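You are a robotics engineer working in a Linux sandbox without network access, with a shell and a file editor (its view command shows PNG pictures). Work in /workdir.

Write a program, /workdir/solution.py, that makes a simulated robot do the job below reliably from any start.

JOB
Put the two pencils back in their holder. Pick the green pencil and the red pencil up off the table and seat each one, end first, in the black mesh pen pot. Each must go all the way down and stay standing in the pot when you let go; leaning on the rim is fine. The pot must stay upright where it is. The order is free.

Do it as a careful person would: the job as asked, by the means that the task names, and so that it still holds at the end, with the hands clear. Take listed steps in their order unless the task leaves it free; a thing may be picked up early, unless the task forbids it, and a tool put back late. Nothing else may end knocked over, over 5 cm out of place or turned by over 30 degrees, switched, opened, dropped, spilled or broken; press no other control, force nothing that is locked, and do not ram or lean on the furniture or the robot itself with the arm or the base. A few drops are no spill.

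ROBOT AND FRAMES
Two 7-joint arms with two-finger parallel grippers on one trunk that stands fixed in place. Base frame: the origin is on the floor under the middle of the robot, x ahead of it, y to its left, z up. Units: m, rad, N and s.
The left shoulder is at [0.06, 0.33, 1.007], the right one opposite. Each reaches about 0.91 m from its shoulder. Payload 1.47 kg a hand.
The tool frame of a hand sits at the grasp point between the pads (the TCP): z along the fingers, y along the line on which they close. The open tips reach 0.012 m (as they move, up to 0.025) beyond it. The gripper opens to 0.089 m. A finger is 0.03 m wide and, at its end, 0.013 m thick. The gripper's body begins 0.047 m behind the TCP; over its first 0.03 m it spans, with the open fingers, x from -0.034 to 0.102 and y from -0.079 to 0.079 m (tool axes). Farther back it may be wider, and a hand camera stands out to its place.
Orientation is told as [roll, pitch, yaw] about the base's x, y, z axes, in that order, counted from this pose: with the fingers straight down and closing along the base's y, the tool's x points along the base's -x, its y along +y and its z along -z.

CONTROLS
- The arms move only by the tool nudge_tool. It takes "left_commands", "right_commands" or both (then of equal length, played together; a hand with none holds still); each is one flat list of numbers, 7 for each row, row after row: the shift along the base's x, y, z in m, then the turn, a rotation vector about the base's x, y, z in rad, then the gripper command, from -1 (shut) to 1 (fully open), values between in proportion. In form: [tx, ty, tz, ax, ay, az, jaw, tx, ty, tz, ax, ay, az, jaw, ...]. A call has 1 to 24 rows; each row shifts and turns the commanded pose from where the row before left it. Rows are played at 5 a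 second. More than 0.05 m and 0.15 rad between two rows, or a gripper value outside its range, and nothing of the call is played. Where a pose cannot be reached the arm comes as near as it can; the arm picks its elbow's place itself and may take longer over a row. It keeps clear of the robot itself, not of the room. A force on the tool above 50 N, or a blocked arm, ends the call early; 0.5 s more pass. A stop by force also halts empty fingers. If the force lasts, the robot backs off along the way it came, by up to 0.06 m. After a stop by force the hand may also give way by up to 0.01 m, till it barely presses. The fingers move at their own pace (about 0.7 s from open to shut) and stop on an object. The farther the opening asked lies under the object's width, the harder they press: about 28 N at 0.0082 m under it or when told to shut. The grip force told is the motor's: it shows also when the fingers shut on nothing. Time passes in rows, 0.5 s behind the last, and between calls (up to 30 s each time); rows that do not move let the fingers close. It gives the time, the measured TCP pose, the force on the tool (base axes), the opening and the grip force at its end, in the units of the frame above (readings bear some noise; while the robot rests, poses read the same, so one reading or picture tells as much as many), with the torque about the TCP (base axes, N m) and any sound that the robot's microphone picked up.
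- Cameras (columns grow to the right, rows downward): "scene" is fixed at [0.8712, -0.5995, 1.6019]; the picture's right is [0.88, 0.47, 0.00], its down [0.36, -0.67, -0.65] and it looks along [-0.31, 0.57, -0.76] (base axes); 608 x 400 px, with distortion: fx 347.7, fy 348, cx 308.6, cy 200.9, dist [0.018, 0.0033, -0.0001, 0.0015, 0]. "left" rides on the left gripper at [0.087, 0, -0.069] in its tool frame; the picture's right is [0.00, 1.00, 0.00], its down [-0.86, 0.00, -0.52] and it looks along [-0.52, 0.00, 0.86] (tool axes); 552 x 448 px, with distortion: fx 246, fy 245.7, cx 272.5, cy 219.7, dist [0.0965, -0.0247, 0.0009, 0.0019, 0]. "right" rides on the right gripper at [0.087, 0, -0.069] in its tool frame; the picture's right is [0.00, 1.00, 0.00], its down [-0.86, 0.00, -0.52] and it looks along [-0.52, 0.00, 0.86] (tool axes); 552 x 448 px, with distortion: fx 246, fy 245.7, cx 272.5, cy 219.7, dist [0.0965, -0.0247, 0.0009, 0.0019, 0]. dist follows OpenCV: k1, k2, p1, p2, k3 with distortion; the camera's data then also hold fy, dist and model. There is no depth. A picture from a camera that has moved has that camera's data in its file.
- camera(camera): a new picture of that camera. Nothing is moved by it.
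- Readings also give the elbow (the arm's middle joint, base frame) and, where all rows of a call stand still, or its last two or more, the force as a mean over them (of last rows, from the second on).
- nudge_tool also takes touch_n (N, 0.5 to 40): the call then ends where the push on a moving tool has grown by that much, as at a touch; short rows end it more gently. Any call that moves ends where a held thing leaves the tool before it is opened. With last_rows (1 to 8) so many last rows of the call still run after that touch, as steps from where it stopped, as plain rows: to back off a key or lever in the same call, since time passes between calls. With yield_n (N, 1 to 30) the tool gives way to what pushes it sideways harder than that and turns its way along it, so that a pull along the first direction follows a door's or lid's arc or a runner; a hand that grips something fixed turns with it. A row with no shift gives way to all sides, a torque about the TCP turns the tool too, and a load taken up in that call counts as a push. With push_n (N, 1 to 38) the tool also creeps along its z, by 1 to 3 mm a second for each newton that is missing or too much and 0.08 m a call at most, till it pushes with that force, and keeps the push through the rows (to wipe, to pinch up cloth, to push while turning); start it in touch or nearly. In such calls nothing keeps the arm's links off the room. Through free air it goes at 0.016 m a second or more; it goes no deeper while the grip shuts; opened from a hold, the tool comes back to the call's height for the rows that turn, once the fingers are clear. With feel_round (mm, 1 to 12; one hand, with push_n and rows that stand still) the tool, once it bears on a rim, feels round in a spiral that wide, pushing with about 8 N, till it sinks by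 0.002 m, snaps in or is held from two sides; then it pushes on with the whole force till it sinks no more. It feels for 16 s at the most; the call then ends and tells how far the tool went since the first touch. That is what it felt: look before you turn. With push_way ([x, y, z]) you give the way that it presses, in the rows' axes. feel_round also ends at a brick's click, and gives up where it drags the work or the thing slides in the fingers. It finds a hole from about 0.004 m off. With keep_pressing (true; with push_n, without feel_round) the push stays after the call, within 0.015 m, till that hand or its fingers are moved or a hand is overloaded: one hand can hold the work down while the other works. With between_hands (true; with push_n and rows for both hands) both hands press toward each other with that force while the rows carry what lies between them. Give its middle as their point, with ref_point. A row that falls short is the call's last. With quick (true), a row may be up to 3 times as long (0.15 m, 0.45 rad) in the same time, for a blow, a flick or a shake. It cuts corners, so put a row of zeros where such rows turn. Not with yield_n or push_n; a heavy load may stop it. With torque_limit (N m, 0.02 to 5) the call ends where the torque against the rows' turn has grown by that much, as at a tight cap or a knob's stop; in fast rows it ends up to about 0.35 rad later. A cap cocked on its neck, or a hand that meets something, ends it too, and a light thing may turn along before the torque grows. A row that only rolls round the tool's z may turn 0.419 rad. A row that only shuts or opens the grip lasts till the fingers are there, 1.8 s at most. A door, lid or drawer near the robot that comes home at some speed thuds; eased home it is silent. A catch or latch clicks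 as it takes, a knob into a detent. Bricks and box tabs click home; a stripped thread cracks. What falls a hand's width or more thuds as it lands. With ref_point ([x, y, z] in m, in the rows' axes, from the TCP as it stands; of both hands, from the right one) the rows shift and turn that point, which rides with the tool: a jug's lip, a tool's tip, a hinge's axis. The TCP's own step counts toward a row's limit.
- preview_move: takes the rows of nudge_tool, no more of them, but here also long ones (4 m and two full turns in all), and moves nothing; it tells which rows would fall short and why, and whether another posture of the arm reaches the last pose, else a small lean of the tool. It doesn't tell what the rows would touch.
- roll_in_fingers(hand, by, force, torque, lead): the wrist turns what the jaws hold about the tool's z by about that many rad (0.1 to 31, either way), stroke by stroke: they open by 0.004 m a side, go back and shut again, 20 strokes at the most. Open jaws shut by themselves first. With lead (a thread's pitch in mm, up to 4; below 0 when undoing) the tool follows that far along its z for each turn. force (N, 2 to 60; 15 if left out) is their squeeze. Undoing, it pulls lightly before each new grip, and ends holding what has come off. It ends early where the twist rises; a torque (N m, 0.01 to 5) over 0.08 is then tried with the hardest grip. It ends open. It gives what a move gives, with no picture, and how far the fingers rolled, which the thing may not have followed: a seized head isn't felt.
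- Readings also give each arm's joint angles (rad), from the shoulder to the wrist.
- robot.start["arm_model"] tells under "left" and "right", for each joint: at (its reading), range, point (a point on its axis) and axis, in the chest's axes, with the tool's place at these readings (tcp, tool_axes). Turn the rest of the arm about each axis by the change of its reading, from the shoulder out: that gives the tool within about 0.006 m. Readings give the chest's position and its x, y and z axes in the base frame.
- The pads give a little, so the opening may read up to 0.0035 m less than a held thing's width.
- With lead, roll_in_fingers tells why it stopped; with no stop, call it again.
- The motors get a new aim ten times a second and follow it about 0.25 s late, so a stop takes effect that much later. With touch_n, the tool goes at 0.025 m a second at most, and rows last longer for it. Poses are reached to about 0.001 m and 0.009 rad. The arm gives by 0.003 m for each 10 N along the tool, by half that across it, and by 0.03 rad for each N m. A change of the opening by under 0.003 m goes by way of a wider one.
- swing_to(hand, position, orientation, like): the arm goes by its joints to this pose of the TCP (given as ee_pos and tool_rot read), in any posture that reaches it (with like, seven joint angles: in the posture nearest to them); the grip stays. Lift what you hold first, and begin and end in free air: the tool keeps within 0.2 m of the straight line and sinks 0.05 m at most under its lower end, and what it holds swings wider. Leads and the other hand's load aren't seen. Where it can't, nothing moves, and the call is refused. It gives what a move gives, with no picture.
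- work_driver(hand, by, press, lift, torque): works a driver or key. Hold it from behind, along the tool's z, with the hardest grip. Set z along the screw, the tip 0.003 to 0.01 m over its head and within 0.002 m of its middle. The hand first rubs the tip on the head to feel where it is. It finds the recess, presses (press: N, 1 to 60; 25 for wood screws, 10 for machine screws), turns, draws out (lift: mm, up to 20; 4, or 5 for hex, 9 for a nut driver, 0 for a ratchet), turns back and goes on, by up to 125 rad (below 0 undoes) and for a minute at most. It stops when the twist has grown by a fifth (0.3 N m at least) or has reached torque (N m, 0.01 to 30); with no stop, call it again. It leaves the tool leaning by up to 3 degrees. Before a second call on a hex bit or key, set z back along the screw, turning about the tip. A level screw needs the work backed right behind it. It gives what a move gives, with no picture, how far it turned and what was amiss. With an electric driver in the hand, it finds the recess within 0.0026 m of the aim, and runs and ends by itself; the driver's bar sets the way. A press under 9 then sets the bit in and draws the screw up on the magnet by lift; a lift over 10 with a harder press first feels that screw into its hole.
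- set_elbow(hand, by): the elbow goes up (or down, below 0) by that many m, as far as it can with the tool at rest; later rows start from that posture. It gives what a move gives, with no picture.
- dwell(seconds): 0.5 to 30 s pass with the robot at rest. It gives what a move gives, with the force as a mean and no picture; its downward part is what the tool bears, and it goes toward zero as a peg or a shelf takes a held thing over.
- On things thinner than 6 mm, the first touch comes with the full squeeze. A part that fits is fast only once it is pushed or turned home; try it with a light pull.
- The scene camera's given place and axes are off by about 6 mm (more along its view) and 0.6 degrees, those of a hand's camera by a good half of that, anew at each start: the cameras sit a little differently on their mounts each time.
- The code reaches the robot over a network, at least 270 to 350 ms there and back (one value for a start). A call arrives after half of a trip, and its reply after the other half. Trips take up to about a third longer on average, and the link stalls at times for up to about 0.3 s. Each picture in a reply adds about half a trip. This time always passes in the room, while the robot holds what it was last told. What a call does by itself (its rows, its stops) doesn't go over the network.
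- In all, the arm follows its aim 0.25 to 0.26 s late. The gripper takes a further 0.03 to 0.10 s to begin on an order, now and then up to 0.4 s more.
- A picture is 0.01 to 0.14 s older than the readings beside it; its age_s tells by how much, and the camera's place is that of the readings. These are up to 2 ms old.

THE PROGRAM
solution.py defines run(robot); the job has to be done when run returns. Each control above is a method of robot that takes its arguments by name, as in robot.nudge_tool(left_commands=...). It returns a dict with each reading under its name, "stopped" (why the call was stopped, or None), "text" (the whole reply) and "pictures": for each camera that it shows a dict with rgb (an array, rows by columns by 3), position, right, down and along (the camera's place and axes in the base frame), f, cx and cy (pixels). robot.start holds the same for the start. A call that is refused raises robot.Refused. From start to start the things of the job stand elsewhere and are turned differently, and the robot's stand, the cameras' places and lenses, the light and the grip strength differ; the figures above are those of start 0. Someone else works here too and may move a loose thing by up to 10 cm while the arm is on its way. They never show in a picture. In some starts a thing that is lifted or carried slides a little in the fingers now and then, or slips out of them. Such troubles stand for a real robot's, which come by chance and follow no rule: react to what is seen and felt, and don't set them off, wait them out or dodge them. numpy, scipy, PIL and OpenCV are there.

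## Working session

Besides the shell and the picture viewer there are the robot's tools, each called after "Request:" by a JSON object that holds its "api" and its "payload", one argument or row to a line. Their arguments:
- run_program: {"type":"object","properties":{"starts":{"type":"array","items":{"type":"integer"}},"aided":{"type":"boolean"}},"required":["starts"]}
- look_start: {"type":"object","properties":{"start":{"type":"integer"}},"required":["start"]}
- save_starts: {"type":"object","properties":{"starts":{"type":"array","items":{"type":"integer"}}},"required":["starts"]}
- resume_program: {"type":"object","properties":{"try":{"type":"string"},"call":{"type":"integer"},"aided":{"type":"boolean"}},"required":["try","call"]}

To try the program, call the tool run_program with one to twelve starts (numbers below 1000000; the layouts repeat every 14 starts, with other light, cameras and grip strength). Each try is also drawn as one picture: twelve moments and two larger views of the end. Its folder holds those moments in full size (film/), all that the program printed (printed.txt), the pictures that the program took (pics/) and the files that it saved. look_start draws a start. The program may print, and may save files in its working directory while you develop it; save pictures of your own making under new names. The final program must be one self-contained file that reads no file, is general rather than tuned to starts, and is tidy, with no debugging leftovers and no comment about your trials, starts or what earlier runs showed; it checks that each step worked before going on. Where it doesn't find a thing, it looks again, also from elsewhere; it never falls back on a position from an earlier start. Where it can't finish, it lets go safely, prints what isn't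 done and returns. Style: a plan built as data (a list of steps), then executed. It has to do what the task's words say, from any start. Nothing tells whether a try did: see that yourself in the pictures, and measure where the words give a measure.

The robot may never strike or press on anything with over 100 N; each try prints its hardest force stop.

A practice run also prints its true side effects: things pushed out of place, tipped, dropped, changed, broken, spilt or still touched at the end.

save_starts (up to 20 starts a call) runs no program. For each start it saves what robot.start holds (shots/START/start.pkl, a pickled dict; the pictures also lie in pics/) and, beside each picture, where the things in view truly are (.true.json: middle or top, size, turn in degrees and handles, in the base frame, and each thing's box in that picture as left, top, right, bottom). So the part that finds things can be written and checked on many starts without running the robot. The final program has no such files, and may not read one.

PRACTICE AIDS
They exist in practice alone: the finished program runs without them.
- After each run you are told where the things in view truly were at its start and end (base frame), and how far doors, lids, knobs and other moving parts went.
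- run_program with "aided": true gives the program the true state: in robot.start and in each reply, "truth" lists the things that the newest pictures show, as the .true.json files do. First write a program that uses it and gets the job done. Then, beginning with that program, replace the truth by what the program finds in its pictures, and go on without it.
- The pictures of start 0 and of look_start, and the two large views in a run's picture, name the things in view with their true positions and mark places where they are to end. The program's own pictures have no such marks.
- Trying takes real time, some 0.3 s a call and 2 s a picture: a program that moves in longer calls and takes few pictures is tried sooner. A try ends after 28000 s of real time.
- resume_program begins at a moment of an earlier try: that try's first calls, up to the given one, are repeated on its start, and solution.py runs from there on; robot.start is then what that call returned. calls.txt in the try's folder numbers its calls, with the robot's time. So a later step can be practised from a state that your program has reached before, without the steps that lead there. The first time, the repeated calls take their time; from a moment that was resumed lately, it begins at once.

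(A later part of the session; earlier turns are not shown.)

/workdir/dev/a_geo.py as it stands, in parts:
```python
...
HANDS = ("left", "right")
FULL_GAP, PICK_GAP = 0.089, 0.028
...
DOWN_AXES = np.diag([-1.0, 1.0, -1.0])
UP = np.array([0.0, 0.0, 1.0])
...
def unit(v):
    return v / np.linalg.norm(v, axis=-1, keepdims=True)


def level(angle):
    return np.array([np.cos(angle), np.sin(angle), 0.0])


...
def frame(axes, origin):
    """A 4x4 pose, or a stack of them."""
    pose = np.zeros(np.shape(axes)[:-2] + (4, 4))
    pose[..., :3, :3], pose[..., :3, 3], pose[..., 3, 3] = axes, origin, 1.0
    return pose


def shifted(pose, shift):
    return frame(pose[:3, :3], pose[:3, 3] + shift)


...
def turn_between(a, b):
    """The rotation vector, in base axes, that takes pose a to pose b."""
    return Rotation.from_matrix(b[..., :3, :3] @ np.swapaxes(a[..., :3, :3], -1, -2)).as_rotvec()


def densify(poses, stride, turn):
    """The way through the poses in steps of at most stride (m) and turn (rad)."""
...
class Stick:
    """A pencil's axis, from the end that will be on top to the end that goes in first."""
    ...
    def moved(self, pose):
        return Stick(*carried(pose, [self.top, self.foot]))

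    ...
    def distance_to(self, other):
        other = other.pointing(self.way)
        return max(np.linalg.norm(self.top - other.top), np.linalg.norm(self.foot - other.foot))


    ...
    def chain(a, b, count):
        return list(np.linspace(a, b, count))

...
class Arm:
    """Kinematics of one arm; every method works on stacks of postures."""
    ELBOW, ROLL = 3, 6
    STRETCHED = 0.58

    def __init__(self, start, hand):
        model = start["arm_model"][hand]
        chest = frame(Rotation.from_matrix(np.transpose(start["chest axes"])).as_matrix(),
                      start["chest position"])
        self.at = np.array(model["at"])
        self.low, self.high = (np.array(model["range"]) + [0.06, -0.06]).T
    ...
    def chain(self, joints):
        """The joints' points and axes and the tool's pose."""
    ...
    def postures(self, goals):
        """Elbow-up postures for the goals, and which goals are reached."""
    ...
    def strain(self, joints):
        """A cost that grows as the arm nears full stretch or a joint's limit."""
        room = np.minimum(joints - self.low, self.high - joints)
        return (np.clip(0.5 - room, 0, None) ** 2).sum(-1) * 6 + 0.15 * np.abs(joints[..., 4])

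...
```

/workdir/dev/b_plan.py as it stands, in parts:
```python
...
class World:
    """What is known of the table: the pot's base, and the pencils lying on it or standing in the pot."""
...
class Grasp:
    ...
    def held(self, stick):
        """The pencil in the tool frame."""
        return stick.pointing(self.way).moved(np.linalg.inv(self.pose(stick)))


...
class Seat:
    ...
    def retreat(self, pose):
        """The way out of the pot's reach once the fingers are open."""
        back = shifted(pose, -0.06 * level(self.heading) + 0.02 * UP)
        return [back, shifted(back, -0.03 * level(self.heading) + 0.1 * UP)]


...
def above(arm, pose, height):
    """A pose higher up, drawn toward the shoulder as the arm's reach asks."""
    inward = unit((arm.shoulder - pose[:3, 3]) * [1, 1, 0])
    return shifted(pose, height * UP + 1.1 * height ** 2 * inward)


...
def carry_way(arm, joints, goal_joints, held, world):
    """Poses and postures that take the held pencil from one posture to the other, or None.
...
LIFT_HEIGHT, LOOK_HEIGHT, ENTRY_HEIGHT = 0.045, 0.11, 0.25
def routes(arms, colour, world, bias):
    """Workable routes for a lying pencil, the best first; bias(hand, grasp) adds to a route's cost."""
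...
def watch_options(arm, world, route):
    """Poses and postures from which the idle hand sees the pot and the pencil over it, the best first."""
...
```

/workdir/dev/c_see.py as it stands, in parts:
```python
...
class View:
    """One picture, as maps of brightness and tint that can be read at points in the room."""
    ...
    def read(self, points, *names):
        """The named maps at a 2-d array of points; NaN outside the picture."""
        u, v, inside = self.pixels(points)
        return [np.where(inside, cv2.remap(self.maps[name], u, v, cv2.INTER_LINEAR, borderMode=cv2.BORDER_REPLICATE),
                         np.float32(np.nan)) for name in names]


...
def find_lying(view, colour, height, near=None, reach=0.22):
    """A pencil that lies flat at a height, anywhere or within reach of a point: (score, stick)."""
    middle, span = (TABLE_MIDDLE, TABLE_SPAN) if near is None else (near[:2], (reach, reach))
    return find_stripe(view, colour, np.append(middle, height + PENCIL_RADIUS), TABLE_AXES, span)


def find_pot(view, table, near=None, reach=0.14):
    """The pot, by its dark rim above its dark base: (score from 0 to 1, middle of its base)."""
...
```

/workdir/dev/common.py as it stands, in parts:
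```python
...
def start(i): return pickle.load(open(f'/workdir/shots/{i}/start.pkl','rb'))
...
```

```bash
cd /workdir/dev; cat > d_body.py <<'EOF'


# ---------------------------------------------------------------- moving

class Setback(Exception):
    """A step did not work."""


class Body:
    """The robot's controls in terms of poses, with its newest readings."""

    def __init__(self, robot):
        self.robot, self.now = robot, robot.start
        self.arms = {hand: Arm(robot.start, hand) for hand in HANDS}
        self.asked_gap = dict.fromkeys(HANDS, FULL_GAP)

    def pose(self, hand):
        axes = Rotation.from_euler("xyz", self.now[f"{hand}_tool_rot"]).as_matrix() @ DOWN_AXES
        return frame(axes, self.now[f"{hand}_ee_pos"])

    def joints(self, hand):
        return np.array(self.now[f"{hand}_joint angles"])

    def gap(self, hand):
        return self.now[f"{hand}_finger_gap"]

    def balls(self, hand):
        return self.arms[hand].balls(self.joints(hand)[None], self.gap(hand))[0]

    def look(self, camera):
        return View(self.robot.camera(camera=camera)["pictures"][camera])

    def is_at(self, hand, pose, slack=0.005):
        here = self.pose(hand)
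        return (np.linalg.norm(here[:3, 3] - pose[:3, 3]) < slack
                and np.linalg.norm(turn_between(here, pose)) < 8 * slack)

    def rows(self, hand, way):
        jaw = np.full(len(way) - 1, 2 * self.asked_gap[hand] / FULL_GAP - 1)
        return np.column_stack([np.diff(way[:, :3, 3], axis=0), turn_between(way[:-1], way[1:]), jaw])

    def play(self, hand, rows, **options):
        """Plays rows; returns why they were stopped, or None."""
        for first in range(0, len(rows), 24):
            commands = {f"{hand}_commands": rows[first:first + 24].ravel().tolist()}
            self.now = self.robot.nudge_tool(**commands, **options)
            if self.now["stopped"]:
                return self.now["stopped"]
        return None

    def move(self, hand, poses, stride=0.035):
        """Goes through the poses in free air."""
        stopped = self.play(hand, self.rows(hand, densify([self.pose(hand), *poses], stride, 0.14)))
        if stopped or not self.is_at(hand, poses[-1], 0.008):
            raise Setback(f"the {hand} hand did not get where it was sent ({stopped or 'out of reach'})")

    def feel(self, hand, pose, stride, push):
        """Goes slowly toward a pose; returns whether something was touched on the way."""
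        return bool(self.play(hand, self.rows(hand, densify([self.pose(hand), pose], stride, 0.14)), touch_n=push))

    def grip(self, hand, gap):
        self.asked_gap[hand] = gap
        self.play(hand, self.rows(hand, np.array([self.pose(hand)] * 4)))

    def can_follow(self, hand, poses):
        """Asks the robot whether its arm would follow the poses from where it is."""
        picks = np.unique(np.linspace(0, len(poses) - 1, 24).round().astype(int))
        rows = self.rows(hand, np.array([self.pose(hand), *np.array(poses)[picks]]))
        reply = self.robot.preview_move(**{f"{hand}_commands": rows.ravel().tolist()})
        return "fall short" not in reply["text"]

    def swing(self, hand, joints):
        """Goes to a posture by the joints; returns whether the robot did so."""
        pose = self.arms[hand].chain(joints[None])[2][0]
        angles = Rotation.from_matrix(pose[:3, :3] @ DOWN_AXES).as_euler("xyz")
        try:
            self.now = self.robot.swing_to(hand=hand, position=pose[:3, 3].tolist(),
                                           orientation=angles.tolist(), like=joints.tolist())
        except self.robot.Refused:
            return False
        return not self.now["stopped"] and self.is_at(hand, pose, 0.015)
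EOF
cat > e_job0.py <<'EOF'

PARKED = np.array([-0.25, -0.25, 0.0, 1.8, 0.0, 1.55, 0.0])
def other_hand(hand): return HANDS[hand == "left"]

def run(robot):
    body = Body(robot); world = World()
    views = [View(p) for p in robot.start['pictures'].values()]
    world.pot = max((find_pot(v, world.table) for v in views), key=lambda e: e[0])[1]
    for c in ('green','red'):
        world.lying[c] = max((find_lying(v, c, world.table) for v in views), key=lambda e: e[0])[1]
    print(world)
    for c in ('green','red'):
        route = next(routes(body.arms, c, world, lambda h,g: 0), None)
        if route is None:
            print('no route', c); continue
        hand = route.hand; idle = other_hand(hand); arm = body.arms[hand]
        print(c, hand, route.grasp, route.seat)
        print('swing', body.swing(hand, route.entry))
        w = next(watch_options(body.arms[idle], world, route))
        print('swing', body.swing(idle, w[1]))
        pose = route.grasp.pose(world.lying[c])
        body.move(hand, [above(arm, pose, LOOK_HEIGHT)])
        v = body.look(hand)
        sc, st = find_lying(v, c, world.table, world.lying[c].middle)
        print('look', sc, st.middle, st.distance_to(world.lying[c])); world.lying[c] = st
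        sc, p = find_pot(body.look(idle), world.table, world.pot); print('pot', sc, p); world.pot = p
        body.grip(hand, PICK_GAP)
        pose = route.grasp.pose(st)
        body.move(hand, [above(arm, pose, 0.06), shifted(pose, 0.014 * UP)])
        sc, st = find_lying(body.look(hand), c, world.table, st.middle)
        print('look2', sc, st.middle, st.distance_to(world.lying[c])); world.lying[c] = st
        pose = route.grasp.pose(st); held = route.grasp.held(st)
        body.move(hand, [shifted(pose, 0.008 * UP)])
        t = body.feel(hand, shifted(pose, -0.004 * UP), 0.0015, 3)
        print('touch', t, body.pose(hand)[2, 3] - pose[2, 3])
        body.grip(hand, 0); print('gap', body.gap(hand))
        body.look(hand)
        body.move(hand, [above(arm, pose, 0.02), above(arm, pose, LIFT_HEIGHT)], 0.015); print('gap', body.gap(hand))
        body.look(hand)
        hover = route.seat.hover(held, world)
        q, ok = arm.postures(hover[None])
        way = carry_way(arm, body.joints(hand), q[0], held, world)
        print('carry', ok, way is not None, body.can_follow(hand, way[0]))
        body.move(hand, way[0][1:]); print('gap', body.gap(hand), way[1][-1], body.joints(hand))
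        body.look(hand); body.look(idle); body.look('scene')
        print('expected', held.moved(body.pose(hand)), held.moved(body.pose(hand)).middle)
        seat = route.seat.pose(held, world)
        body.feel(hand, shifted(seat, 0.012 * UP), 0.005, 3)
        body.look(idle)
        t = body.feel(hand, shifted(seat, -0.012 * UP), 0.0015, 2)
        print('touch', t, body.pose(hand)[2, 3] - seat[2, 3])
        body.look(idle)
        body.grip(hand, PICK_GAP)
        body.move(hand, route.seat.retreat(body.pose(hand)), 0.02)
        body.look(hand); body.look(idle); body.look('scene')
        a = level(route.seat.heading); foot = world.pot - 0.025 * a + 0.003 * UP; rim = world.pot + 0.034 * a + 0.098 * UP
        world.standing[c] = Stick(foot + 0.172 * unit(rim - foot), foot); del world.lying[c]
        body.grip(hand, FULL_GAP)
        for h in HANDS: print('park', body.swing(h, PARKED), body.pose(h)[:3, 3])
EOF
cat > z_debug.py <<'EOF'


# ---- development wrapper
import pickle as _pickle
_run = run
class _Spy:
    def __init__(self, robot):
        self._r = robot; self.start = robot.start; self.Refused = robot.Refused; self.n = 0; self.log = []; self.last = None
    def __getattr__(self, name):
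        f = getattr(self._r, name)
        def call(**k):
            self.n += 1
            try: r = f(**k)
            except self._r.Refused as e:
                print(f'   [{self.n}] {name} REFUSED', e); self.n -= 1; raise
            tr = [o for o in r.get('truth', []) if o['name'] in ('pencil', 'pen pot')]
            if name == 'camera':
                print(f'   [{self.n}] camera', k['camera'], [(o['name'][-3:], o['centre'], o['yaw'], o['tilt']) for o in tr])
                p = r['pictures'][k['camera']]
                self.log.append(dict(n=self.n, camera=k['camera'], truth=tr, now=self.last, position=np.array(p['position'])))
            elif name == 'preview_move': print(f'   [{self.n}] preview', r['text'])
            else:
                h = k.get('hand') or ('left' if 'left_commands' in k else 'right')
                self.last = {a: b for a, b in r.items() if a not in ('pictures', 'text', 'truth')}
                extra = {a: b for a, b in r.items() if not a.startswith(('left', 'right', 'chest')) and a not in ('pictures', 'text', 'truth', 'time', 'stopped')}
                print(f'   [{self.n}] t={r["time"]} {name} {h} rows={len(k.get(h+"_commands", []))//7}', r[h + '_ee_pos'], 'gap', r[h + '_finger_gap'], r[h + '_finger_force'], 'F', r[h+'_force'], 'q', np.round(r[h + '_joint angles'], 2), (r['stopped'] or '')[:110], extra or '')
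            return r
        return call
def run(robot):
    np.set_printoptions(precision=4, suppress=True, linewidth=200)
    spy = _Spy(robot)
    try: _run(spy)
    finally: _pickle.dump(spy.log, open('log.pkl', 'wb'))
EOF
cat a_geo.py b_plan.py c_see.py d_body.py e_job0.py z_debug.py > ../solution.py
```

```text
(no output)
```

Request:
{"api": "run_program", "payload": {
  "starts": [0],
  "aided": true
}}

```text
start 0: the program ran to its end; ended at 124 s after 63 calls; force stops 0; side effects: none; picture: runs/004_start0/film.png
truly, at the start (base frame, m): pencil middle [0.756, 0.19, 0.764], turned -33.0 degrees; pen pot middle [0.689, 0.055, 0.809], turned 91.0 degrees; pencil middle [0.815, -0.253, 0.764], turned 40.0 degrees
truly, at the end (base frame, m): pencil middle [0.702, 0.048, 0.834], turned 151.0 degrees; pen pot middle [0.689, 0.055, 0.809], turned 91.0 degrees; pencil middle [0.706, 0.055, 0.836], turned 150.0 degrees
truly, parts that move: corner rounder lever turns from 0 (shut) to 16 (open) degrees: -0 at the start, -0 to -0 on the way, -0 at the end; corner rounder punch slides from 0 (shut) to 7 (open) mm: -0 at the start, -0 to -0 on the way, -0 at the end; punch pliers handle turns from 0 (shut) to 19 (open) degrees: -0 at the start, -0 to -0 on the way, -0 at the end; finished flipbook cover turns from 0 (shut) to 160 (open) degrees: -0 at the start, -0 to -0 on the way, -0 at the end; finished flipbook flap turns from -8 (shut) to 150 (open) degrees: -0 at the start, -0 to -0 on the way, -0 at the end; closure flap turns from 0 (shut) to 178 (open) degrees: 163 at the start, 163 to 163 on the way, 163 at the end
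6), ('pot', [0.689, 0.055, 0.809], 91.0, 0), ('cil', [0.702, 0.072, 1.022], 158.0, 78)]
expected Stick(top=array([0.7164, 0.0661, 1.1027]), foot=array([0.6848, 0.0779, 0.9341])) [0.7006 0.072  1.0184]
   [51] t=103.6 nudge_tool right rows=24 [0.6897, 0.0746, 0.9585] gap 0.0077 27.4 F [-0.4, 0.3, 0.5] q [ 0.92  0.76 -0.2   1.35 -1.28  0.92  1.93]  
   [52] t=106.0 nudge_tool right rows=8 [0.6899, 0.0746, 0.9186] gap 0.0077 27.9 F [-1.2, -0.4, 0.1] q [ 0.93  0.83 -0.21  1.34 -1.3   0.91  2.  ]  
   [53] camera left [('cil', [0.703, 0.048, 0.834], 151.0, 66), ('pot', [0.689, 0.055, 0.809], 91.0, 0), ('cil', [0.702, 0.071, 0.862], 159.0, 78)]
   [54] t=109.5 nudge_tool right rows=16 [0.6906, 0.0756, 0.9052] gap 0.0077 28.3 F [0.0, 0.4, 0.2] q [ 0.93  0.85 -0.21  1.34 -1.31  0.9   2.02] stopped in row 11 (right hand): the force on the tool changed by as much as was asked; the commanded pose now  {'stopped in row 11 (right hand)': "the force on the tool changed by as much as was asked; the commanded pose now lies on the row's line, as far along as the tool got"}
touch True -0.00198874644059599
   [55] camera left [('cil', [0.702, 0.048, 0.834], 151.0, 66), ('pot', [0.689, 0.055, 0.809], 91.0, 0), ('cil', [0.702, 0.072, 0.848], 159.0, 78)]
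   [56] t=111.6 nudge_tool right rows=3 [0.6892, 0.0761, 0.9051] gap 0.0279 0.1 F [0.1, 0.2, -0.7] q [ 0.93  0.84 -0.21  1.34 -1.31  0.9   2.03]  
   [57] t=114.5 nudge_tool right rows=10 [0.6046, 0.1065, 1.0259] gap 0.0279 0.1 F [0.3, -0.3, -0.1] q [ 1.06  0.56 -0.16  1.47 -1.23  1.09  1.89]  
   [58] camera right [('cil', [0.702, 0.048, 0.834], 151.0, 67), ('pot', [0.689, 0.055, 0.809], 91.0, 0), ('cil', [0.706, 0.055, 0.836], 150.0, 66)]
   [59] camera left [('cil', [0.702, 0.048, 0.834], 151.0, 67), ('pot', [0.689, 0.055, 0.809], 91.0, 0), ('cil', [0.706, 0.055, 0.836], 150.0, 66)]
   [60] camera scene [('cil', [0.702, 0.048, 0.834], 151.0, 67), ('pot', [0.689, 0.055, 0.809], 91.0, 0), ('cil', [0.706, 0.055, 0.836], 150.0, 66)]
   [61] t=117.8 nudge_tool right rows=3 [0.6051, 0.1058, 1.026] gap 0.0885 0.0 F [-0.5, -0.6, 0.3] q [ 1.06  0.56 -0.16  1.47 -1.23  1.09  1.89]  
   [62] t=120.5 swing_to left rows=0 [0.453, 0.4301, 1.1449] gap 0.089 0.1 F [0.4, -0.5, -0.1] q [-0.24 -0.25 -0.    1.8  -0.    1.55 -0.  ]  
park True [0.453  0.4301 1.1449]
   [63] t=123.6 swing_to right rows=0 [0.4526, -0.4302, 1.1451] gap 0.0885 0.1 F [0.4, -0.9, 0.1] q [-0.24 -0.25 -0.01  1.8  -0.    1.55  0.  ]  
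park True [ 0.4526 -0.4302  1.1451]
```

```bash
cd /workdir/runs/004_start0; cut -c1-220 printed.txt | head -75; ls pics | grep png | tr '\n' ' '
cat > /workdir/dev/mont.py <<'EOF'
import sys,glob,cv2,numpy as np,os
d=sys.argv[1]; fs=sorted(glob.glob(f'/workdir/runs/{d}*/pics/*.png'))
fs=[f for f in fs if not os.path.basename(f).startswith('000')]
if len(sys.argv)>2:
    lo,hi=map(int,sys.argv[2].split('-')); fs=[f for f in fs if lo<=int(os.path.basename(f)[:3])<=hi]
cols=int(sys.argv[3]) if len(sys.argv)>3 else 3
sc=float(sys.argv[4]) if len(sys.argv)>4 else 1
ims=[]
for f in fs:
    im=cv2.imread(f); c=np.zeros((448,552,3),np.uint8)
    if im.shape[1]>552: im=cv2.resize(im,(552,363),interpolation=cv2.INTER_AREA)
    c[:im.shape[0],:im.shape[1]]=im; cv2.putText(c,os.path.basename(f)[:-4],(5,20),0,0.7,(0,255,255),2); ims.append(c)
while len(ims)%cols: ims.append(ims[0]*0)
m=np.vstack([np.hstack(ims[i:i+cols]) for i in range(0,len(ims),cols)])
cv2.imwrite('/workdir/m0.png',cv2.resize(m,None,fx=sc,fy=sc,interpolation=cv2.INTER_AREA))
EOF
python3 /workdir/dev/mont.py 004 1-50 3 0.85
```

```text
World(table=0.76, pot=array([0.684, 0.054, 0.76 ]), lying={'green': Stick(top=array([0.8246, 0.1378, 0.764 ]), foot=array([0.6785, 0.2286, 0.764 ])), 'red': Stick(top=array([ 0.7539, -0.306 ,  0.764 ]), foot=array([ 0.88
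green left Grasp(way=array([ 0.8492, -0.528 , -0.    ]), tilt=0.35, flip=-1, back=0.027) Seat(heading=np.float64(-0.4164023681780845), lean=0.25, aside=0.0)
   [1] t=12.8 swing_to left rows=0 [0.6357, 0.226, 1.0388] gap 0.0887 0.1 F [-0.1, 0.2, -0.1] q [ 0.14  0.12 -0.    1.8   0.18  0.91  2.63]  
swing True
   [2] t=19.0 swing_to right rows=0 [0.6412, -0.121, 1.0756] gap 0.0889 0.1 F [0.1, -0.4, -0.5] q [0.14 0.34 0.11 1.37 0.31 1.26 1.98]  
swing True
   [3] t=20.8 nudge_tool left rows=5 [0.6899, 0.2158, 0.8992] gap 0.0887 0.1 F [0.7, -0.1, -0.5] q [0.06 0.43 0.09 1.78 0.18 0.61 2.6 ]  
   [4] camera left [('cil', [0.756, 0.19, 0.764], -33.0, 0), ('pot', [0.689, 0.055, 0.809], 91.0, 0), ('cil', [0.815, -0.253, 0.764], 40.0, 0)]
look 0.8675104379653931 [0.7608 0.1854 0.764 ] 0.010362172961098278
   [5] camera right [('cil', [0.756, 0.19, 0.764], -33.0, 0), ('pot', [0.689, 0.055, 0.809], 91.0, 0), ('cil', [0.815, -0.253, 0.764], 40.0, 0)]
pot 0.64531010389328 [0.69 0.05 0.76]
   [6] t=24.0 nudge_tool left rows=3 [0.6894, 0.2162, 0.8989] gap 0.0278 0.1 F [-0.4, 0.2, 0.0] q [0.06 0.43 0.09 1.79 0.18 0.61 2.6 ]  
   [7] t=25.7 nudge_tool left rows=4 [0.7138, 0.2156, 0.8029] gap 0.0278 0.0 F [-0.4, 0.6, -0.4] q [0.07 0.66 0.09 1.71 0.2  0.46 2.54]  
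   [8] camera left [('cil', [0.756, 0.19, 0.764], -33.0, 0), ('pot', [0.689, 0.055, 0.809], 91.0, 0), ('cil', [0.815, -0.253, 0.764], 40.0, 0)]
look2 0.6400934457778931 [0.7604 0.1859 0.764 ] 0.0006382904604115432
   [9] t=27.4 nudge_tool left rows=1 [0.7124, 0.2167, 0.796] gap 0.0278 0.1 F [-0.2, -0.7, -0.3] q [0.06 0.67 0.1  1.72 0.2  0.44 2.53]  
   [10] t=29.8 nudge_tool left rows=8 [0.712, 0.2168, 0.7887] gap 0.0278 0.0 F [-0.7, -0.2, 0.8] q [0.07 0.68 0.09 1.73 0.21 0.42 2.53] stopped in row 8 (left hand): the force on the tool changed by as much as was asked;
touch True 7.221506698373847e-05
   [11] t=31.6 nudge_tool left rows=3 [0.712, 0.2169, 0.7887] gap 0.0076 27.5 F [0.0, -1.1, -0.7] q [0.07 0.68 0.09 1.73 0.21 0.42 2.53]  
gap 0.0076
   [12] camera left [('cil', [0.756, 0.189, 0.764], -32.0, 0), ('pot', [0.689, 0.055, 0.809], 91.0, 0), ('cil', [0.815, -0.253, 0.764], 40.0, 0)]
   [13] t=33.7 nudge_tool left rows=4 [0.7097, 0.217, 0.8336] gap 0.0076 27.7 F [-1.4, -0.2, 0.5] q [0.07 0.6  0.08 1.73 0.21 0.52 2.54]  
gap 0.0076
   [14] camera left [('cil', [0.753, 0.189, 0.809], -33.0, 1), ('pot', [0.689, 0.055, 0.809], 91.0, 0), ('cil', [0.815, -0.253, 0.764], 40.0, 0)]
   [15] preview every row is in reach
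carry [ True] True True
   [16] t=41.0 nudge_tool left rows=24 [0.6898, 0.0518, 1.0275] gap 0.0076 27.8 F [0.3, 0.5, -0.4] q [ 0.14  0.31  0.18  1.92 -0.87 -0.08  0.76]  
gap 0.0076 [ 0.4247  0.2887 -0.0083  2.0049 -0.0076 -0.1228  0.0099] [ 0.138  0.312  0.183  1.92  -0.869 -0.075  0.764]
   [17] camera left [('cil', [0.7, 0.047, 0.971], 157.0, 76), ('pot', [0.689, 0.055, 0.809], 91.0, 0), ('cil', [0.815, -0.253, 0.764], 40.0, 0)]
   [18] camera right [('cil', [0.7, 0.047, 0.971], 157.0, 76), ('pot', [0.689, 0.055, 0.809], 91.0, 0), ('cil', [0.815, -0.253, 0.764], 40.0, 0)]
   [19] camera scene [('cil', [0.7, 0.047, 0.971], 157.0, 76), ('pot', [0.689, 0.055, 0.809], 91.0, 0), ('cil', [0.815, -0.253, 0.764], 40.0, 0)]
expected Stick(top=array([0.7182, 0.0392, 1.0494]), foot=array([0.6788, 0.0561, 0.8828])) [0.6985 0.0477 0.9661]
   [20] t=48.5 nudge_tool left rows=22 [0.6899, 0.0482, 0.9203] gap 0.0076 27.7 F [0.2, 0.1, -0.6] q [ 0.85  0.6  -0.65  1.96 -0.72 -0.45  0.9 ]  
   [21] camera right [('cil', [0.701, 0.044, 0.864], 156.0, 76), ('pot', [0.689, 0.055, 0.809], 91.0, 0), ('cil', [0.815, -0.253, 0.764], 40.0, 0)]
   [22] t=52.7 nudge_tool left rows=17 [0.6895, 0.0487, 0.9037] gap 0.0076 28.3 F [0.6, 0.0, 0.3] q [ 0.86  0.65 -0.67  1.96 -0.68 -0.5   0.88] stopped in row 14 (left hand): the force on the tool changed by as much as w
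touch True -0.003989712998422323
   [23] camera right [('cil', [0.7, 0.044, 0.848], 154.0, 76), ('pot', [0.689, 0.055, 0.809], 91.0, 0), ('cil', [0.815, -0.253, 0.764], 40.0, 0)]
   [24] t=54.8 nudge_tool left rows=3 [0.6895, 0.0486, 0.9038] gap 0.0281 0.0 F [0.3, -0.3, 0.0] q [ 0.86  0.65 -0.66  1.96 -0.68 -0.5   0.88]  
   [25] t=57.6 nudge_tool left rows=10 [0.6065, 0.0855, 1.0236] gap 0.0281 0.0 F [-0.4, 0.0, -1.0] q [ 1.19  0.07 -0.91  2.31 -0.67 -0.23  0.62]  
   [26] camera left [('cil', [0.703, 0.048, 0.834], 151.0, 66), ('pot', [0.689, 0.055, 0.809], 91.0, 0), ('cil', [0.815, -0.253, 0.764], 40.0, 0)]
   [27] camera right [('cil', [0.703, 0.048, 0.834], 151.0, 66), ('pot', [0.689, 0.055, 0.809], 91.0, 0), ('cil', [0.815, -0.253, 0.764], 40.0, 0)]
   [28] camera scene [('cil', [0.703, 0.048, 0.834], 151.0, 66), ('pot', [0.689, 0.055, 0.809], 91.0, 0), ('cil', [0.815, -0.253, 0.764], 40.0, 0)]
   [29] t=61.0 nudge_tool left rows=3 [0.6074, 0.0862, 1.0236] gap 0.089 0.1 F [0.5, 0.4, -0.2] q [ 1.19  0.07 -0.91  2.31 -0.67 -0.23  0.62]  
   [30] t=64.0 swing_to left rows=0 [0.4529, 0.4298, 1.1458] gap 0.089 0.1 F [0.0, -0.5, 0.0] q [-0.24 -0.26 -0.01  1.8  -0.    1.54  0.  ]  
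park True [0.4529 0.4298 1.1458]
   [31] t=67.2 swing_to right rows=0 [0.453, -0.4306, 1.145] gap 0.0889 0.2 F [-0.3, -0.5, -0.1] q [-0.22 -0.25 -0.02  1.8  -0.01  1.55  0.  ]  
park True [ 0.453  -0.4306  1.145 ]
red right Grasp(way=array([0.7589, 0.6512, 0.    ]), tilt=0.2, flip=-1, back=0.027) Seat(heading=np.float64(-0.33735205735809937), lean=0.2, aside=0.017)
   [32] t=72.8 swing_to right rows=0 [0.7081, -0.2912, 1.0373] gap 0.0889 0.1 F [-0.4, -0.6, 0.1] q [0.   0.5  0.01 1.21 0.13 1.28 2.42]  
swing True
   [33] t=75.8 swing_to left rows=0 [0.6665, 0.2621, 1.0365] gap 0.089 0.0 F [0.6, -0.2, 0.0] q [-0.27  0.43  0.24  1.39  0.49  1.33  1.51]  
swing True
   [34] t=77.8 nudge_tool right rows=5 [0.7631, -0.2863, 0.8975] gap 0.0889 0.1 F [-0.1, -0.3, -0.5] q [0.   0.78 0.04 1.17 0.11 1.04 2.41]  
   [35] camera right [('cil', [0.703, 0.048, 0.834], 151.0, 66), ('pot', [0.689, 0.055, 0.809], 91.0, 0), ('cil', [0.815, -0.253, 0.764], 40.0, 0)]
look 0.8942518830299377 [ 0.8197 -0.2507  0.764 ] 0.0012946480565063805
   [36] camera left [('cil', [0.703, 0.048, 0.834], 151.0, 66), ('pot', [0.689, 0.055, 0.809], 91.0, 0), ('cil', [0.815, -0.253, 0.764], 40.0, 0)]
pot 0.6572713851928711 [0.688 0.058 0.76 ]
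   [37] t=80.7 nudge_tool right rows=3 [0.763, -0.2865, 0.8977] gap 0.0276 0.1 F [0.6, -1.4, -0.7] q [0.   0.78 0.04 1.17 0.11 1.04 2.41]  
   [38] t=82.4 nudge_tool right rows=4 [0.7764, -0.2876, 0.8012] gap 0.0276 0.0 F [0.5, -1.0, -0.5] q [0.01 0.95 0.03 1.15 0.13 0.9  2.4 ]  
   [39] camera right [('cil', [0.703, 0.048, 0.834], 151.0, 66), ('pot', [0.689, 0.055, 0.809], 91.0, 0), ('cil', [0.815, -0.253, 0.764], 40.0, 0)]
look2 0.8464549779891968 [ 0.818  -0.2518  0.764 ] 0.0020914843969261554
   [40] t=84.1 nudge_tool right rows=1 [0.7755, -0.2885, 0.7969] gap 0.0276 0.0 F [0.1, -0.4, 0.4] q [0.   0.95 0.04 1.15 0.13 0.89 2.38]  
   [41] t=86.3 nudge_tool right rows=9 [0.7757, -0.289, 0.7875] gap 0.0276 0.2 F [0.0, -0.7, -0.5] q [0.01 0.96 0.03 1.15 0.13 0.87 2.38] stopped in row 7 (right hand): the force on the tool changed by as much as was ask
touch True 1.8295592042916198e-05
   [42] t=88.2 nudge_tool right rows=3 [0.7757, -0.289, 0.7877] gap 0.0077 27.9 F [-0.3, -0.5, 0.5] q [0.01 0.96 0.03 1.15 0.13 0.87 2.38]  
gap 0.0077
   [43] camera right [('cil', [0.703, 0.048, 0.834], 151.0, 66), ('pot', [0.689, 0.055, 0.809], 91.0, 0), ('cil', [0.816, -0.255, 0.764], 40.0, 0)]
   [44] t=90.3 nudge_tool right rows=4 [0.7727, -0.2882, 0.8319] gap 0.0077 28.1 F [-0.8, -1.0, -1.1] q [0.01 0.89 0.03 1.15 0.14 0.96 2.38]  
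gap 0.0077
   [45] camera right [('cil', [0.703, 0.048, 0.834], 151.0, 66), ('pot', [0.689, 0.055, 0.809], 91.0, 0), ('cil', [0.813, -0.254, 0.809], 40.0, 1)]
   [46] preview every row is in reach
carry [ True] True True
   [47] t=96.5 nudge_tool right rows=22 [0.6892, 0.0756, 1.0783] gap 0.0077 27.7 F [-1.3, -0.4, 0.3] q [ 0.93  0.64 -0.2   1.25 -1.16  0.99  1.69]  
gap 0.0077 [ 1.2526  0.7451 -0.7448  1.2695 -0.7682  0.8175  1.5584] [ 0.93   0.641 -0.204  1.246 -1.159  0.991  1.689]
   [48] camera right [('cil', [0.703, 0.048, 0.834], 151.0, 66), ('pot', [0.689, 0.055, 0.809], 91.0, 0), ('cil', [0.702, 0.072, 1.022], 158.0, 78)]
000_left.png 000_right.png 000_scene.png 006_left.png 007_right.png 011_left.png 016_left.png 018_left.png 022_left.png 023_right.png 024_scene.png 027_right.png 029_right.png 033_left.png 034_right.png 035_scene.png 044_right.png 046_left.png 049_right.png 054_right.png 057_right.png 061_right.png 062_left.png 063_scene.png 067_left.png 070_left.png 073_right.png 074_left.png 075_scene.png 
```

View /workdir/m0.png

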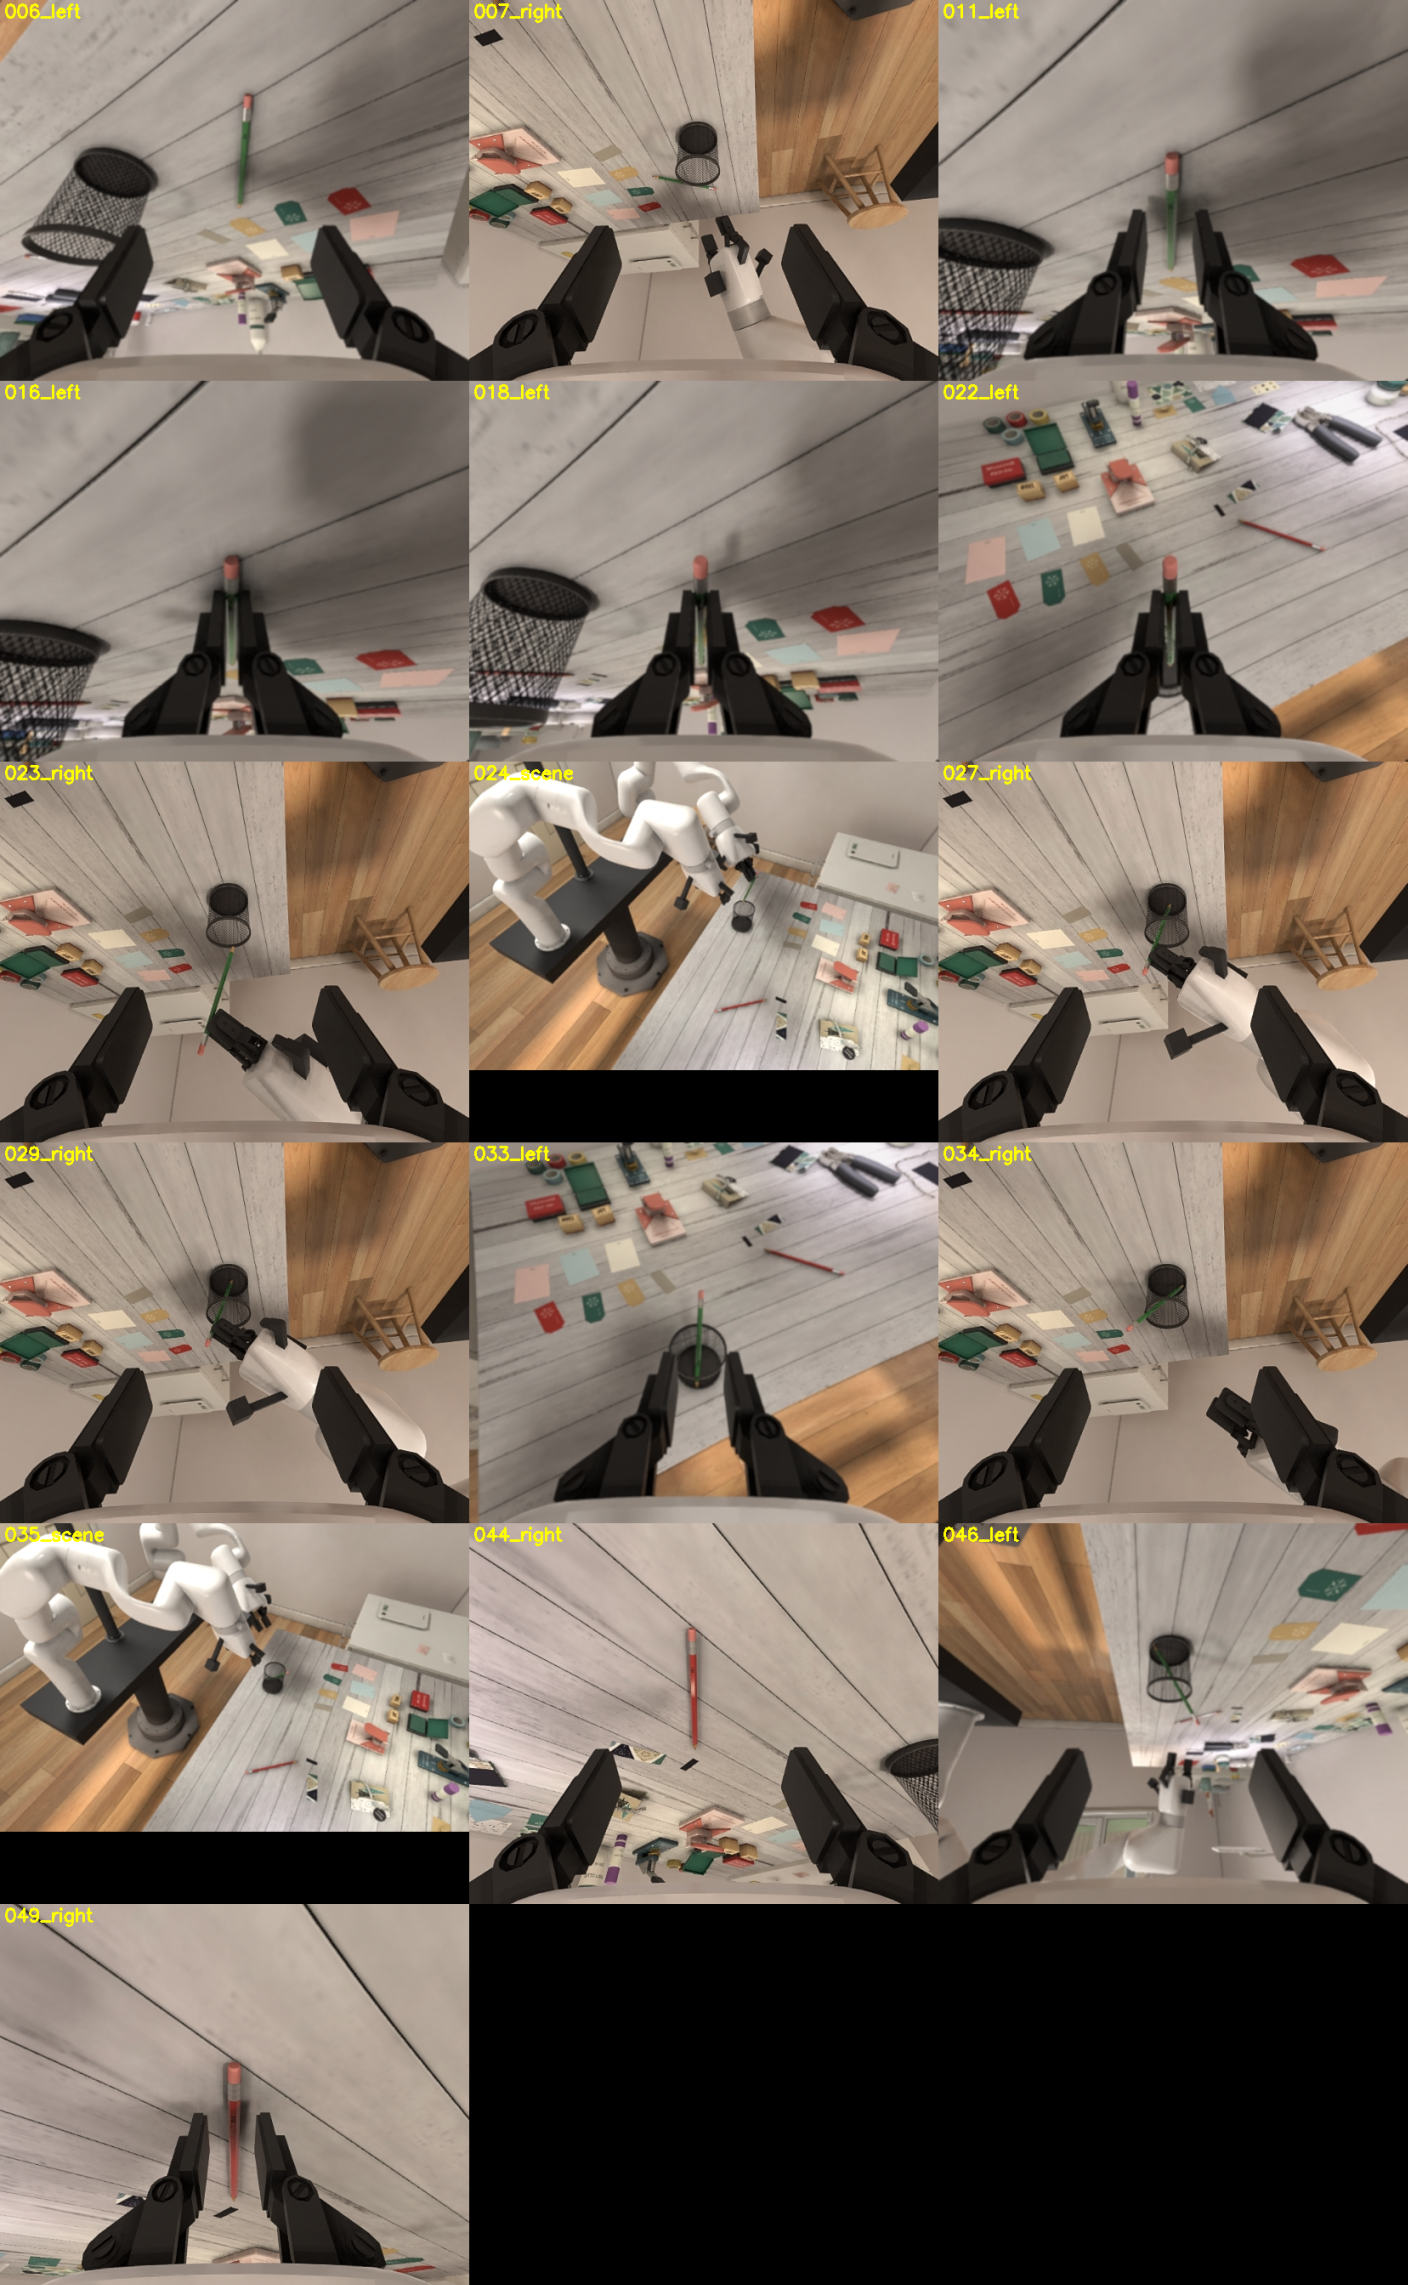

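```bash
cd /workdir/dev; python3 - <<'EOF'
s=open('z_debug.py').read()
s=s.replace('''_run = run
''','''_run = run
import builtins as _b
_lines = []
def print(*a, **k):
    _lines.append(' '.join(str(x) for x in a))
    if _lines[-1].startswith(('Not done', 'Done')): _b.print(_lines[-1])
''')
s=s.replace("finally: _pickle.dump(spy.log, open('log.pkl', 'wb'))","""except Exception:
        import traceback; print(traceback.format_exc()); _b.print(traceback.format_exc()[-400:])
    finally:
        _pickle.dump(spy.log, open('log.pkl', 'wb')); open('debug.txt', 'w').write('\\n'.join(_lines) + '\\n')""")
s=s.replace("and a not in ('pictures', 'text', 'truth', 'time', 'stopped')}","and not a.startswith('stopped') and a not in ('pictures', 'text', 'truth', 'time')}")
open('z_debug.py','w').write(s)
s=open('a_geo.py').read()
s=s.replace('''        """A cost that grows as the arm nears full stretch or a joint's limit."""
        room = np.minimum(joints - self.low, self.high - joints)
        return (np.clip(0.5 - room, 0, None) ** 2).sum(-1) * 6 + 0.15 * np.abs(joints[..., 4])''','''        """A cost that grows as the arm nears full stretch, a straight wrist or a joint's limit."""
        room = np.minimum(joints - self.low, self.high - joints)
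        room[..., self.WRIST] = np.minimum(room[..., self.WRIST], np.abs(joints[..., self.WRIST]) + 0.05)
        return 6 * (np.clip(0.5 - room, 0, None) ** 2).sum(-1) + 0.15 * np.abs(joints[..., self.FOREARM])''')
s=s.replace("ELBOW, ROLL = 3, 6","ELBOW, FOREARM, WRIST, ROLL = 3, 4, 5, 6")
open('a_geo.py','w').write(s)
EOF
cat a_geo.py b_plan.py c_see.py d_body.py e_job0.py z_debug.py > ../solution.py
```

```text
(no output)
```

Request:
{"api": "run_program", "payload": {
  "starts": [1,2,4,5,7,8,9,11],
  "aided": true
}}

```text
start 1: the program ran to its end; ended at 127 s after 64 calls; force stops 0; side effects: none; picture: runs/005_start1/film.png
truly, at the start (base frame, m): pencil middle [0.551, 0.291, 0.764], turned -99.0 degrees; pen pot middle [0.699, 0.185, 0.809], turned -32.0 degrees; pencil middle [0.659, -0.175, 0.764], turned -2.0 degrees
truly, at the end (base frame, m): pencil middle [0.716, 0.188, 0.836], turned -7.0 degrees; pen pot middle [0.699, 0.185, 0.809], turned -32.0 degrees; pencil middle [0.714, 0.179, 0.836], turned -5.0 degrees
truly, parts that move: corner rounder lever turns from 0 (shut) to 16 (open) degrees: -0 at the start, -0 to -0 on the way, -0 at the end; corner rounder punch slides from 0 (shut) to 7 (open) mm: -0 at the start, -0 to -0 on the way, -0 at the end; punch pliers handle turns from 0 (shut) to 19 (open) degrees: -0 at the start, -0 to -0 on the way, -0 at the end; finished flipbook cover turns from 0 (shut) to 160 (open) degrees: -0 at the start, -0 to -0 on the way, -0 at the end; finished flipbook flap turns from -8 (shut) to 150 (open) degrees: -0 at the start, -0 to -0 on the way, -0 at the end

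start 2: the program ran to its end; ended at 40 s after 16 calls; force stops 0; side effects: none; picture: runs/005_start2/film.png
truly, at the start (base frame, m): pencil middle [0.869, 0.117, 0.764], turned 16.0 degrees; pen pot middle [0.676, 0.02, 0.809], turned 20.0 degrees; pencil middle [0.827, -0.281, 0.764], turned -46.0 degrees
truly, at the end (base frame, m): pencil middle [0.791, 0.063, 0.764], turned 124.0 degrees; pen pot middle [0.676, 0.02, 0.809], turned 20.0 degrees; pencil middle [0.827, -0.281, 0.764], turned -46.0 degrees; card scrap middle [0.945, -0.017, 0.76], turned -76.0 degrees; black card strip middle [0.973, -0.075, 0.76]; gift tag middle [0.945, 0.22, 0.76], turned 8.0 degrees; patterned paper strip middle [0.999, -0.152, 0.761]; gift tag middle [0.94, 0.3, 0.76], turned -5.0 degrees
truly, parts that move: corner rounder lever turns from 0 (shut) to 16 (open) degrees: -0 at the start, -0 to -0 on the way, -0 at the end
print('gap', body.gap(hand), way[1][-1], body.joints(hand))
    ~~~~~~~~~^^^^^^^^^^^^^^^^^^
  File "solution.py", line 655, in move
    raise Setback(f"the {hand} hand did not get where it was sent ({stopped or 'out of reach'})")
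<run_path>.Setback: the left hand did not get where it was sent (stopped in row 15 (left hand): the held thing left the tool; the commanded pose is now the measured one)

start 4: the program ran to its end; ended at 119 s after 63 calls; force stops 0; side effects: none; picture: runs/005_start4/film.png
truly, at the start (base frame, m): pencil middle [0.657, 0.25, 0.764], turned 74.0 degrees; pen pot middle [0.633, -0.003, 0.809], turned 16.0 degrees; pencil middle [0.678, -0.301, 0.764], turned 87.0 degrees
truly, at the end (base frame, m): pencil middle [0.644, -0.015, 0.836], turned -30.0 degrees; pen pot middle [0.633, -0.003, 0.809], turned 16.0 degrees; pencil middle [0.649, -0.006, 0.835], turned 153.0 degrees
truly, parts that move: punch pliers handle turns from 0 (shut) to 19 (open) degrees: -0 at the start, -0 to -0 on the way, -0 at the end; closure flap turns from 0 (shut) to 178 (open) degrees: 163 at the start, 163 to 163 on the way, 163 at the end; corner rounder lever turns from 0 (shut) to 16 (open) degrees: -0 at the start, -0 to -0 on the way, -0 at the end

start 5: the program ran to its end; ended at 68 s after 31 calls; force stops 0; side effects: none; picture: runs/005_start5/film.png
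truly, at the start (base frame, m): pencil middle [0.711, 0.044, 0.764], turned -178.0 degrees; pen pot middle [0.681, -0.048, 0.809], turned -154.0 degrees; pencil middle [0.58, -0.066, 0.764], turned -87.0 degrees
truly, at the end (base frame, m): pencil middle [0.711, 0.044, 0.764], turned -178.0 degrees; pen pot middle [0.681, -0.048, 0.809], turned -154.0 degrees; pencil middle [0.695, -0.039, 0.836], turned 17.0 degrees
truly, parts that move: corner rounder lever turns from 0 (shut) to 16 (open) degrees: -0 at the start, -0 to -0 on the way, -0 at the end; finished flipbook cover turns from 0 (shut) to 160 (open) degrees: -0 at the start, -0 to -0 on the way, -0 at the end

start 7: the program ran to its end; ended at 32 s after 16 calls; force stops 0; side effects: none; picture: runs/005_start7/film.png
truly, at the start (base frame, m): pencil middle [0.828, 0.205, 0.764], turned 54.0 degrees; pen pot middle [0.677, -0.076, 0.809], turned 87.0 degrees; pencil middle [0.816, -0.319, 0.764], turned 133.0 degrees
truly, at the end (base frame, m): pencil middle [0.825, 0.203, 0.764], turned 54.0 degrees; pen pot middle [0.677, -0.076, 0.809], turned 87.0 degrees; pencil middle [0.816, -0.319, 0.764], turned 133.0 degrees; gift tag middle [0.94, 0.2, 0.76], turned -5.0 degrees; gift tag middle [0.945, 0.12, 0.76], turned 8.0 degrees; gift tag middle [0.95, 0.28, 0.76], turned 12.0 degrees; card scrap middle [0.834, -0.035, 0.76], turned -76.0 degrees; journal card middle [1.055, 0.11, 0.76], turned -94.0 degrees; journal card middle [1.06, 0.205, 0.76], turned -85.0 degrees; journal card middle [1.05, 0.3, 0.76], turned -97.0 degrees; corner rounder middle [1.11, -0.005, 0.783], turned -90.0 degrees; corner rounder lever middle [1.126, -0.005, 0.809], turned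 to -0.0 degrees (shut 0.0, open 16.0); rubber stamp middle [1.175, 0.19, 0.773], turned -95.0 degrees; rubber stamp middle [1.175, 0.115, 0.773], turned -86.0 degrees; black card strip middle [0.973, -0.175, 0.76]
truly, parts that move: corner rounder lever turns from 0 (shut) to 16 (open) degrees: -0 at the start, -0 to -0 on the way, -0 at the end
 print('gap', body.gap(hand), way[1][-1], body.joints(hand))
    ~~~~~~~~~^^^^^^^^^^^^^^^^^^
  File "solution.py", line 655, in move
    raise Setback(f"the {hand} hand did not get where it was sent ({stopped or 'out of reach'})")
<run_path>.Setback: the left hand did not get where it was sent (stopped in row 1 (left hand): the held thing left the tool; the commanded pose is now the measured one)

start 8: the program ran to its end; ended at 128 s after 63 calls; force stops 0; side effects: none; picture: runs/005_start8/film.png
truly, at the start (base frame, m): pencil middle [0.634, 0.236, 0.764], turned -35.0 degrees; pen pot middle [0.78, 0.13, 0.809], turned 24.0 degrees; pencil middle [0.673, -0.357, 0.764], turned -143.0 degrees
truly, at the end (base frame, m): pencil middle [0.796, 0.13, 0.835], turned 170.0 degrees; pen pot middle [0.78, 0.13, 0.809], turned 24.0 degrees; pencil middle [0.795, 0.12, 0.837], turned -7.0 degrees
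truly, parts that move: corner rounder lever turns from 0 (shut) to 16 (open) degrees: -0 at the start, -0 to -0 on the way, -0 at the end; punch pliers handle turns from 0 (shut) to 19 (open) degrees: -0 at the start, -0 to -0 on the way, -0 at the end

start 9: the program ran to its end; ended at 39 s after 16 calls; force stops 0; side effects: none; picture: runs/005_start9/film.png
truly, at the start (base frame, m): pencil middle [0.605, 0.185, 0.764], turned -101.0 degrees; pen pot middle [0.68, -0.018, 0.809], turned -154.0 degrees; pencil middle [0.709, -0.446, 0.764], turned 64.0 degrees
truly, at the end (base frame, m): pencil middle [0.626, 0.145, 0.764], turned -88.0 degrees; pen pot middle [0.68, -0.018, 0.809], turned -154.0 degrees; pencil middle [0.709, -0.446, 0.764], turned 64.0 degrees; card scrap middle [0.895, -0.019, 0.76], turned -76.0 degrees; gift tag middle [0.895, 0.17, 0.76], turned 8.0 degrees; gift tag middle [0.89, 0.25, 0.76], turned -5.0 degrees; black card strip middle [0.923, -0.125, 0.76]; journal card middle [1.005, 0.16, 0.76], turned -94.0 degrees; gift tag middle [0.9, 0.33, 0.76], turned 12.0 degrees; patterned paper strip middle [0.949, -0.202, 0.761]
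 print('gap', body.gap(hand), way[1][-1], body.joints(hand))
    ~~~~~~~~~^^^^^^^^^^^^^^^^^^
  File "solution.py", line 655, in move
    raise Setback(f"the {hand} hand did not get where it was sent ({stopped or 'out of reach'})")
<run_path>.Setback: the left hand did not get where it was sent (stopped in row 9 (left hand): the held thing left the tool; the commanded pose is now the measured one)

start 11: the program ran to its end; ended at 34 s after 14 calls; force stops 0; side effects: pencil green is still touched; picture: runs/005_start11/film.png
truly, at the start (base frame, m): pencil middle [0.69, 0.08, 0.764], turned 154.0 degrees; pen pot middle [0.687, -0.147, 0.809], turned -6.0 degrees; pencil middle [0.571, -0.121, 0.764], turned 62.0 degrees
truly, at the end (base frame, m): pencil middle [0.691, 0.079, 0.809], turned 154.0 degrees; pen pot middle [0.687, -0.147, 0.809], turned -6.0 degrees; pencil middle [0.571, -0.121, 0.764], turned 62.0 degrees; card scrap middle [0.8, -0.035, 0.76], turned -76.0 degrees; gift tag middle [0.845, 0.12, 0.76], turned 8.0 degrees; gift tag middle [0.84, 0.2, 0.76], turned -5.0 degrees; journal card middle [0.955, 0.11, 0.76], turned -94.0 degrees; gift tag middle [0.85, 0.28, 0.76], turned 12.0 degrees; journal card middle [0.96, 0.205, 0.76], turned -85.0 degrees; black card strip middle [0.873, -0.175, 0.76]; corner rounder middle [1.01, -0.005, 0.783], turned -90.0 degrees; corner rounder lever middle [1.026, -0.005, 0.809], turned to -0.0 degrees (shut 0.0, open 16.0); journal card middle [0.95, 0.3, 0.76], turned -97.0 degrees; rubber stamp middle [1.075, 0.115, 0.773], turned -86.0 degrees; patterned paper strip middle [0.899, -0.252, 0.761]; rubber stamp middle [1.075, 0.19, 0.773], turned -95.0 degrees
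truly, parts that move: corner rounder lever turns from 0 (shut) to 16 (open) degrees: -0 at the start, -0 to -0 on the way, -0 at the end
Traceback (most recent call last):
  File "solution.py", line 777, in run
    try: _run(spy)
         ~~~~^^^^^
  File "solution.py", line 724, in run
    print('carry', ok, way is not None, body.can_follow(hand, way[0]))
                                                              ~~~^^^
TypeError: 'NoneType' object is not subscriptable
```

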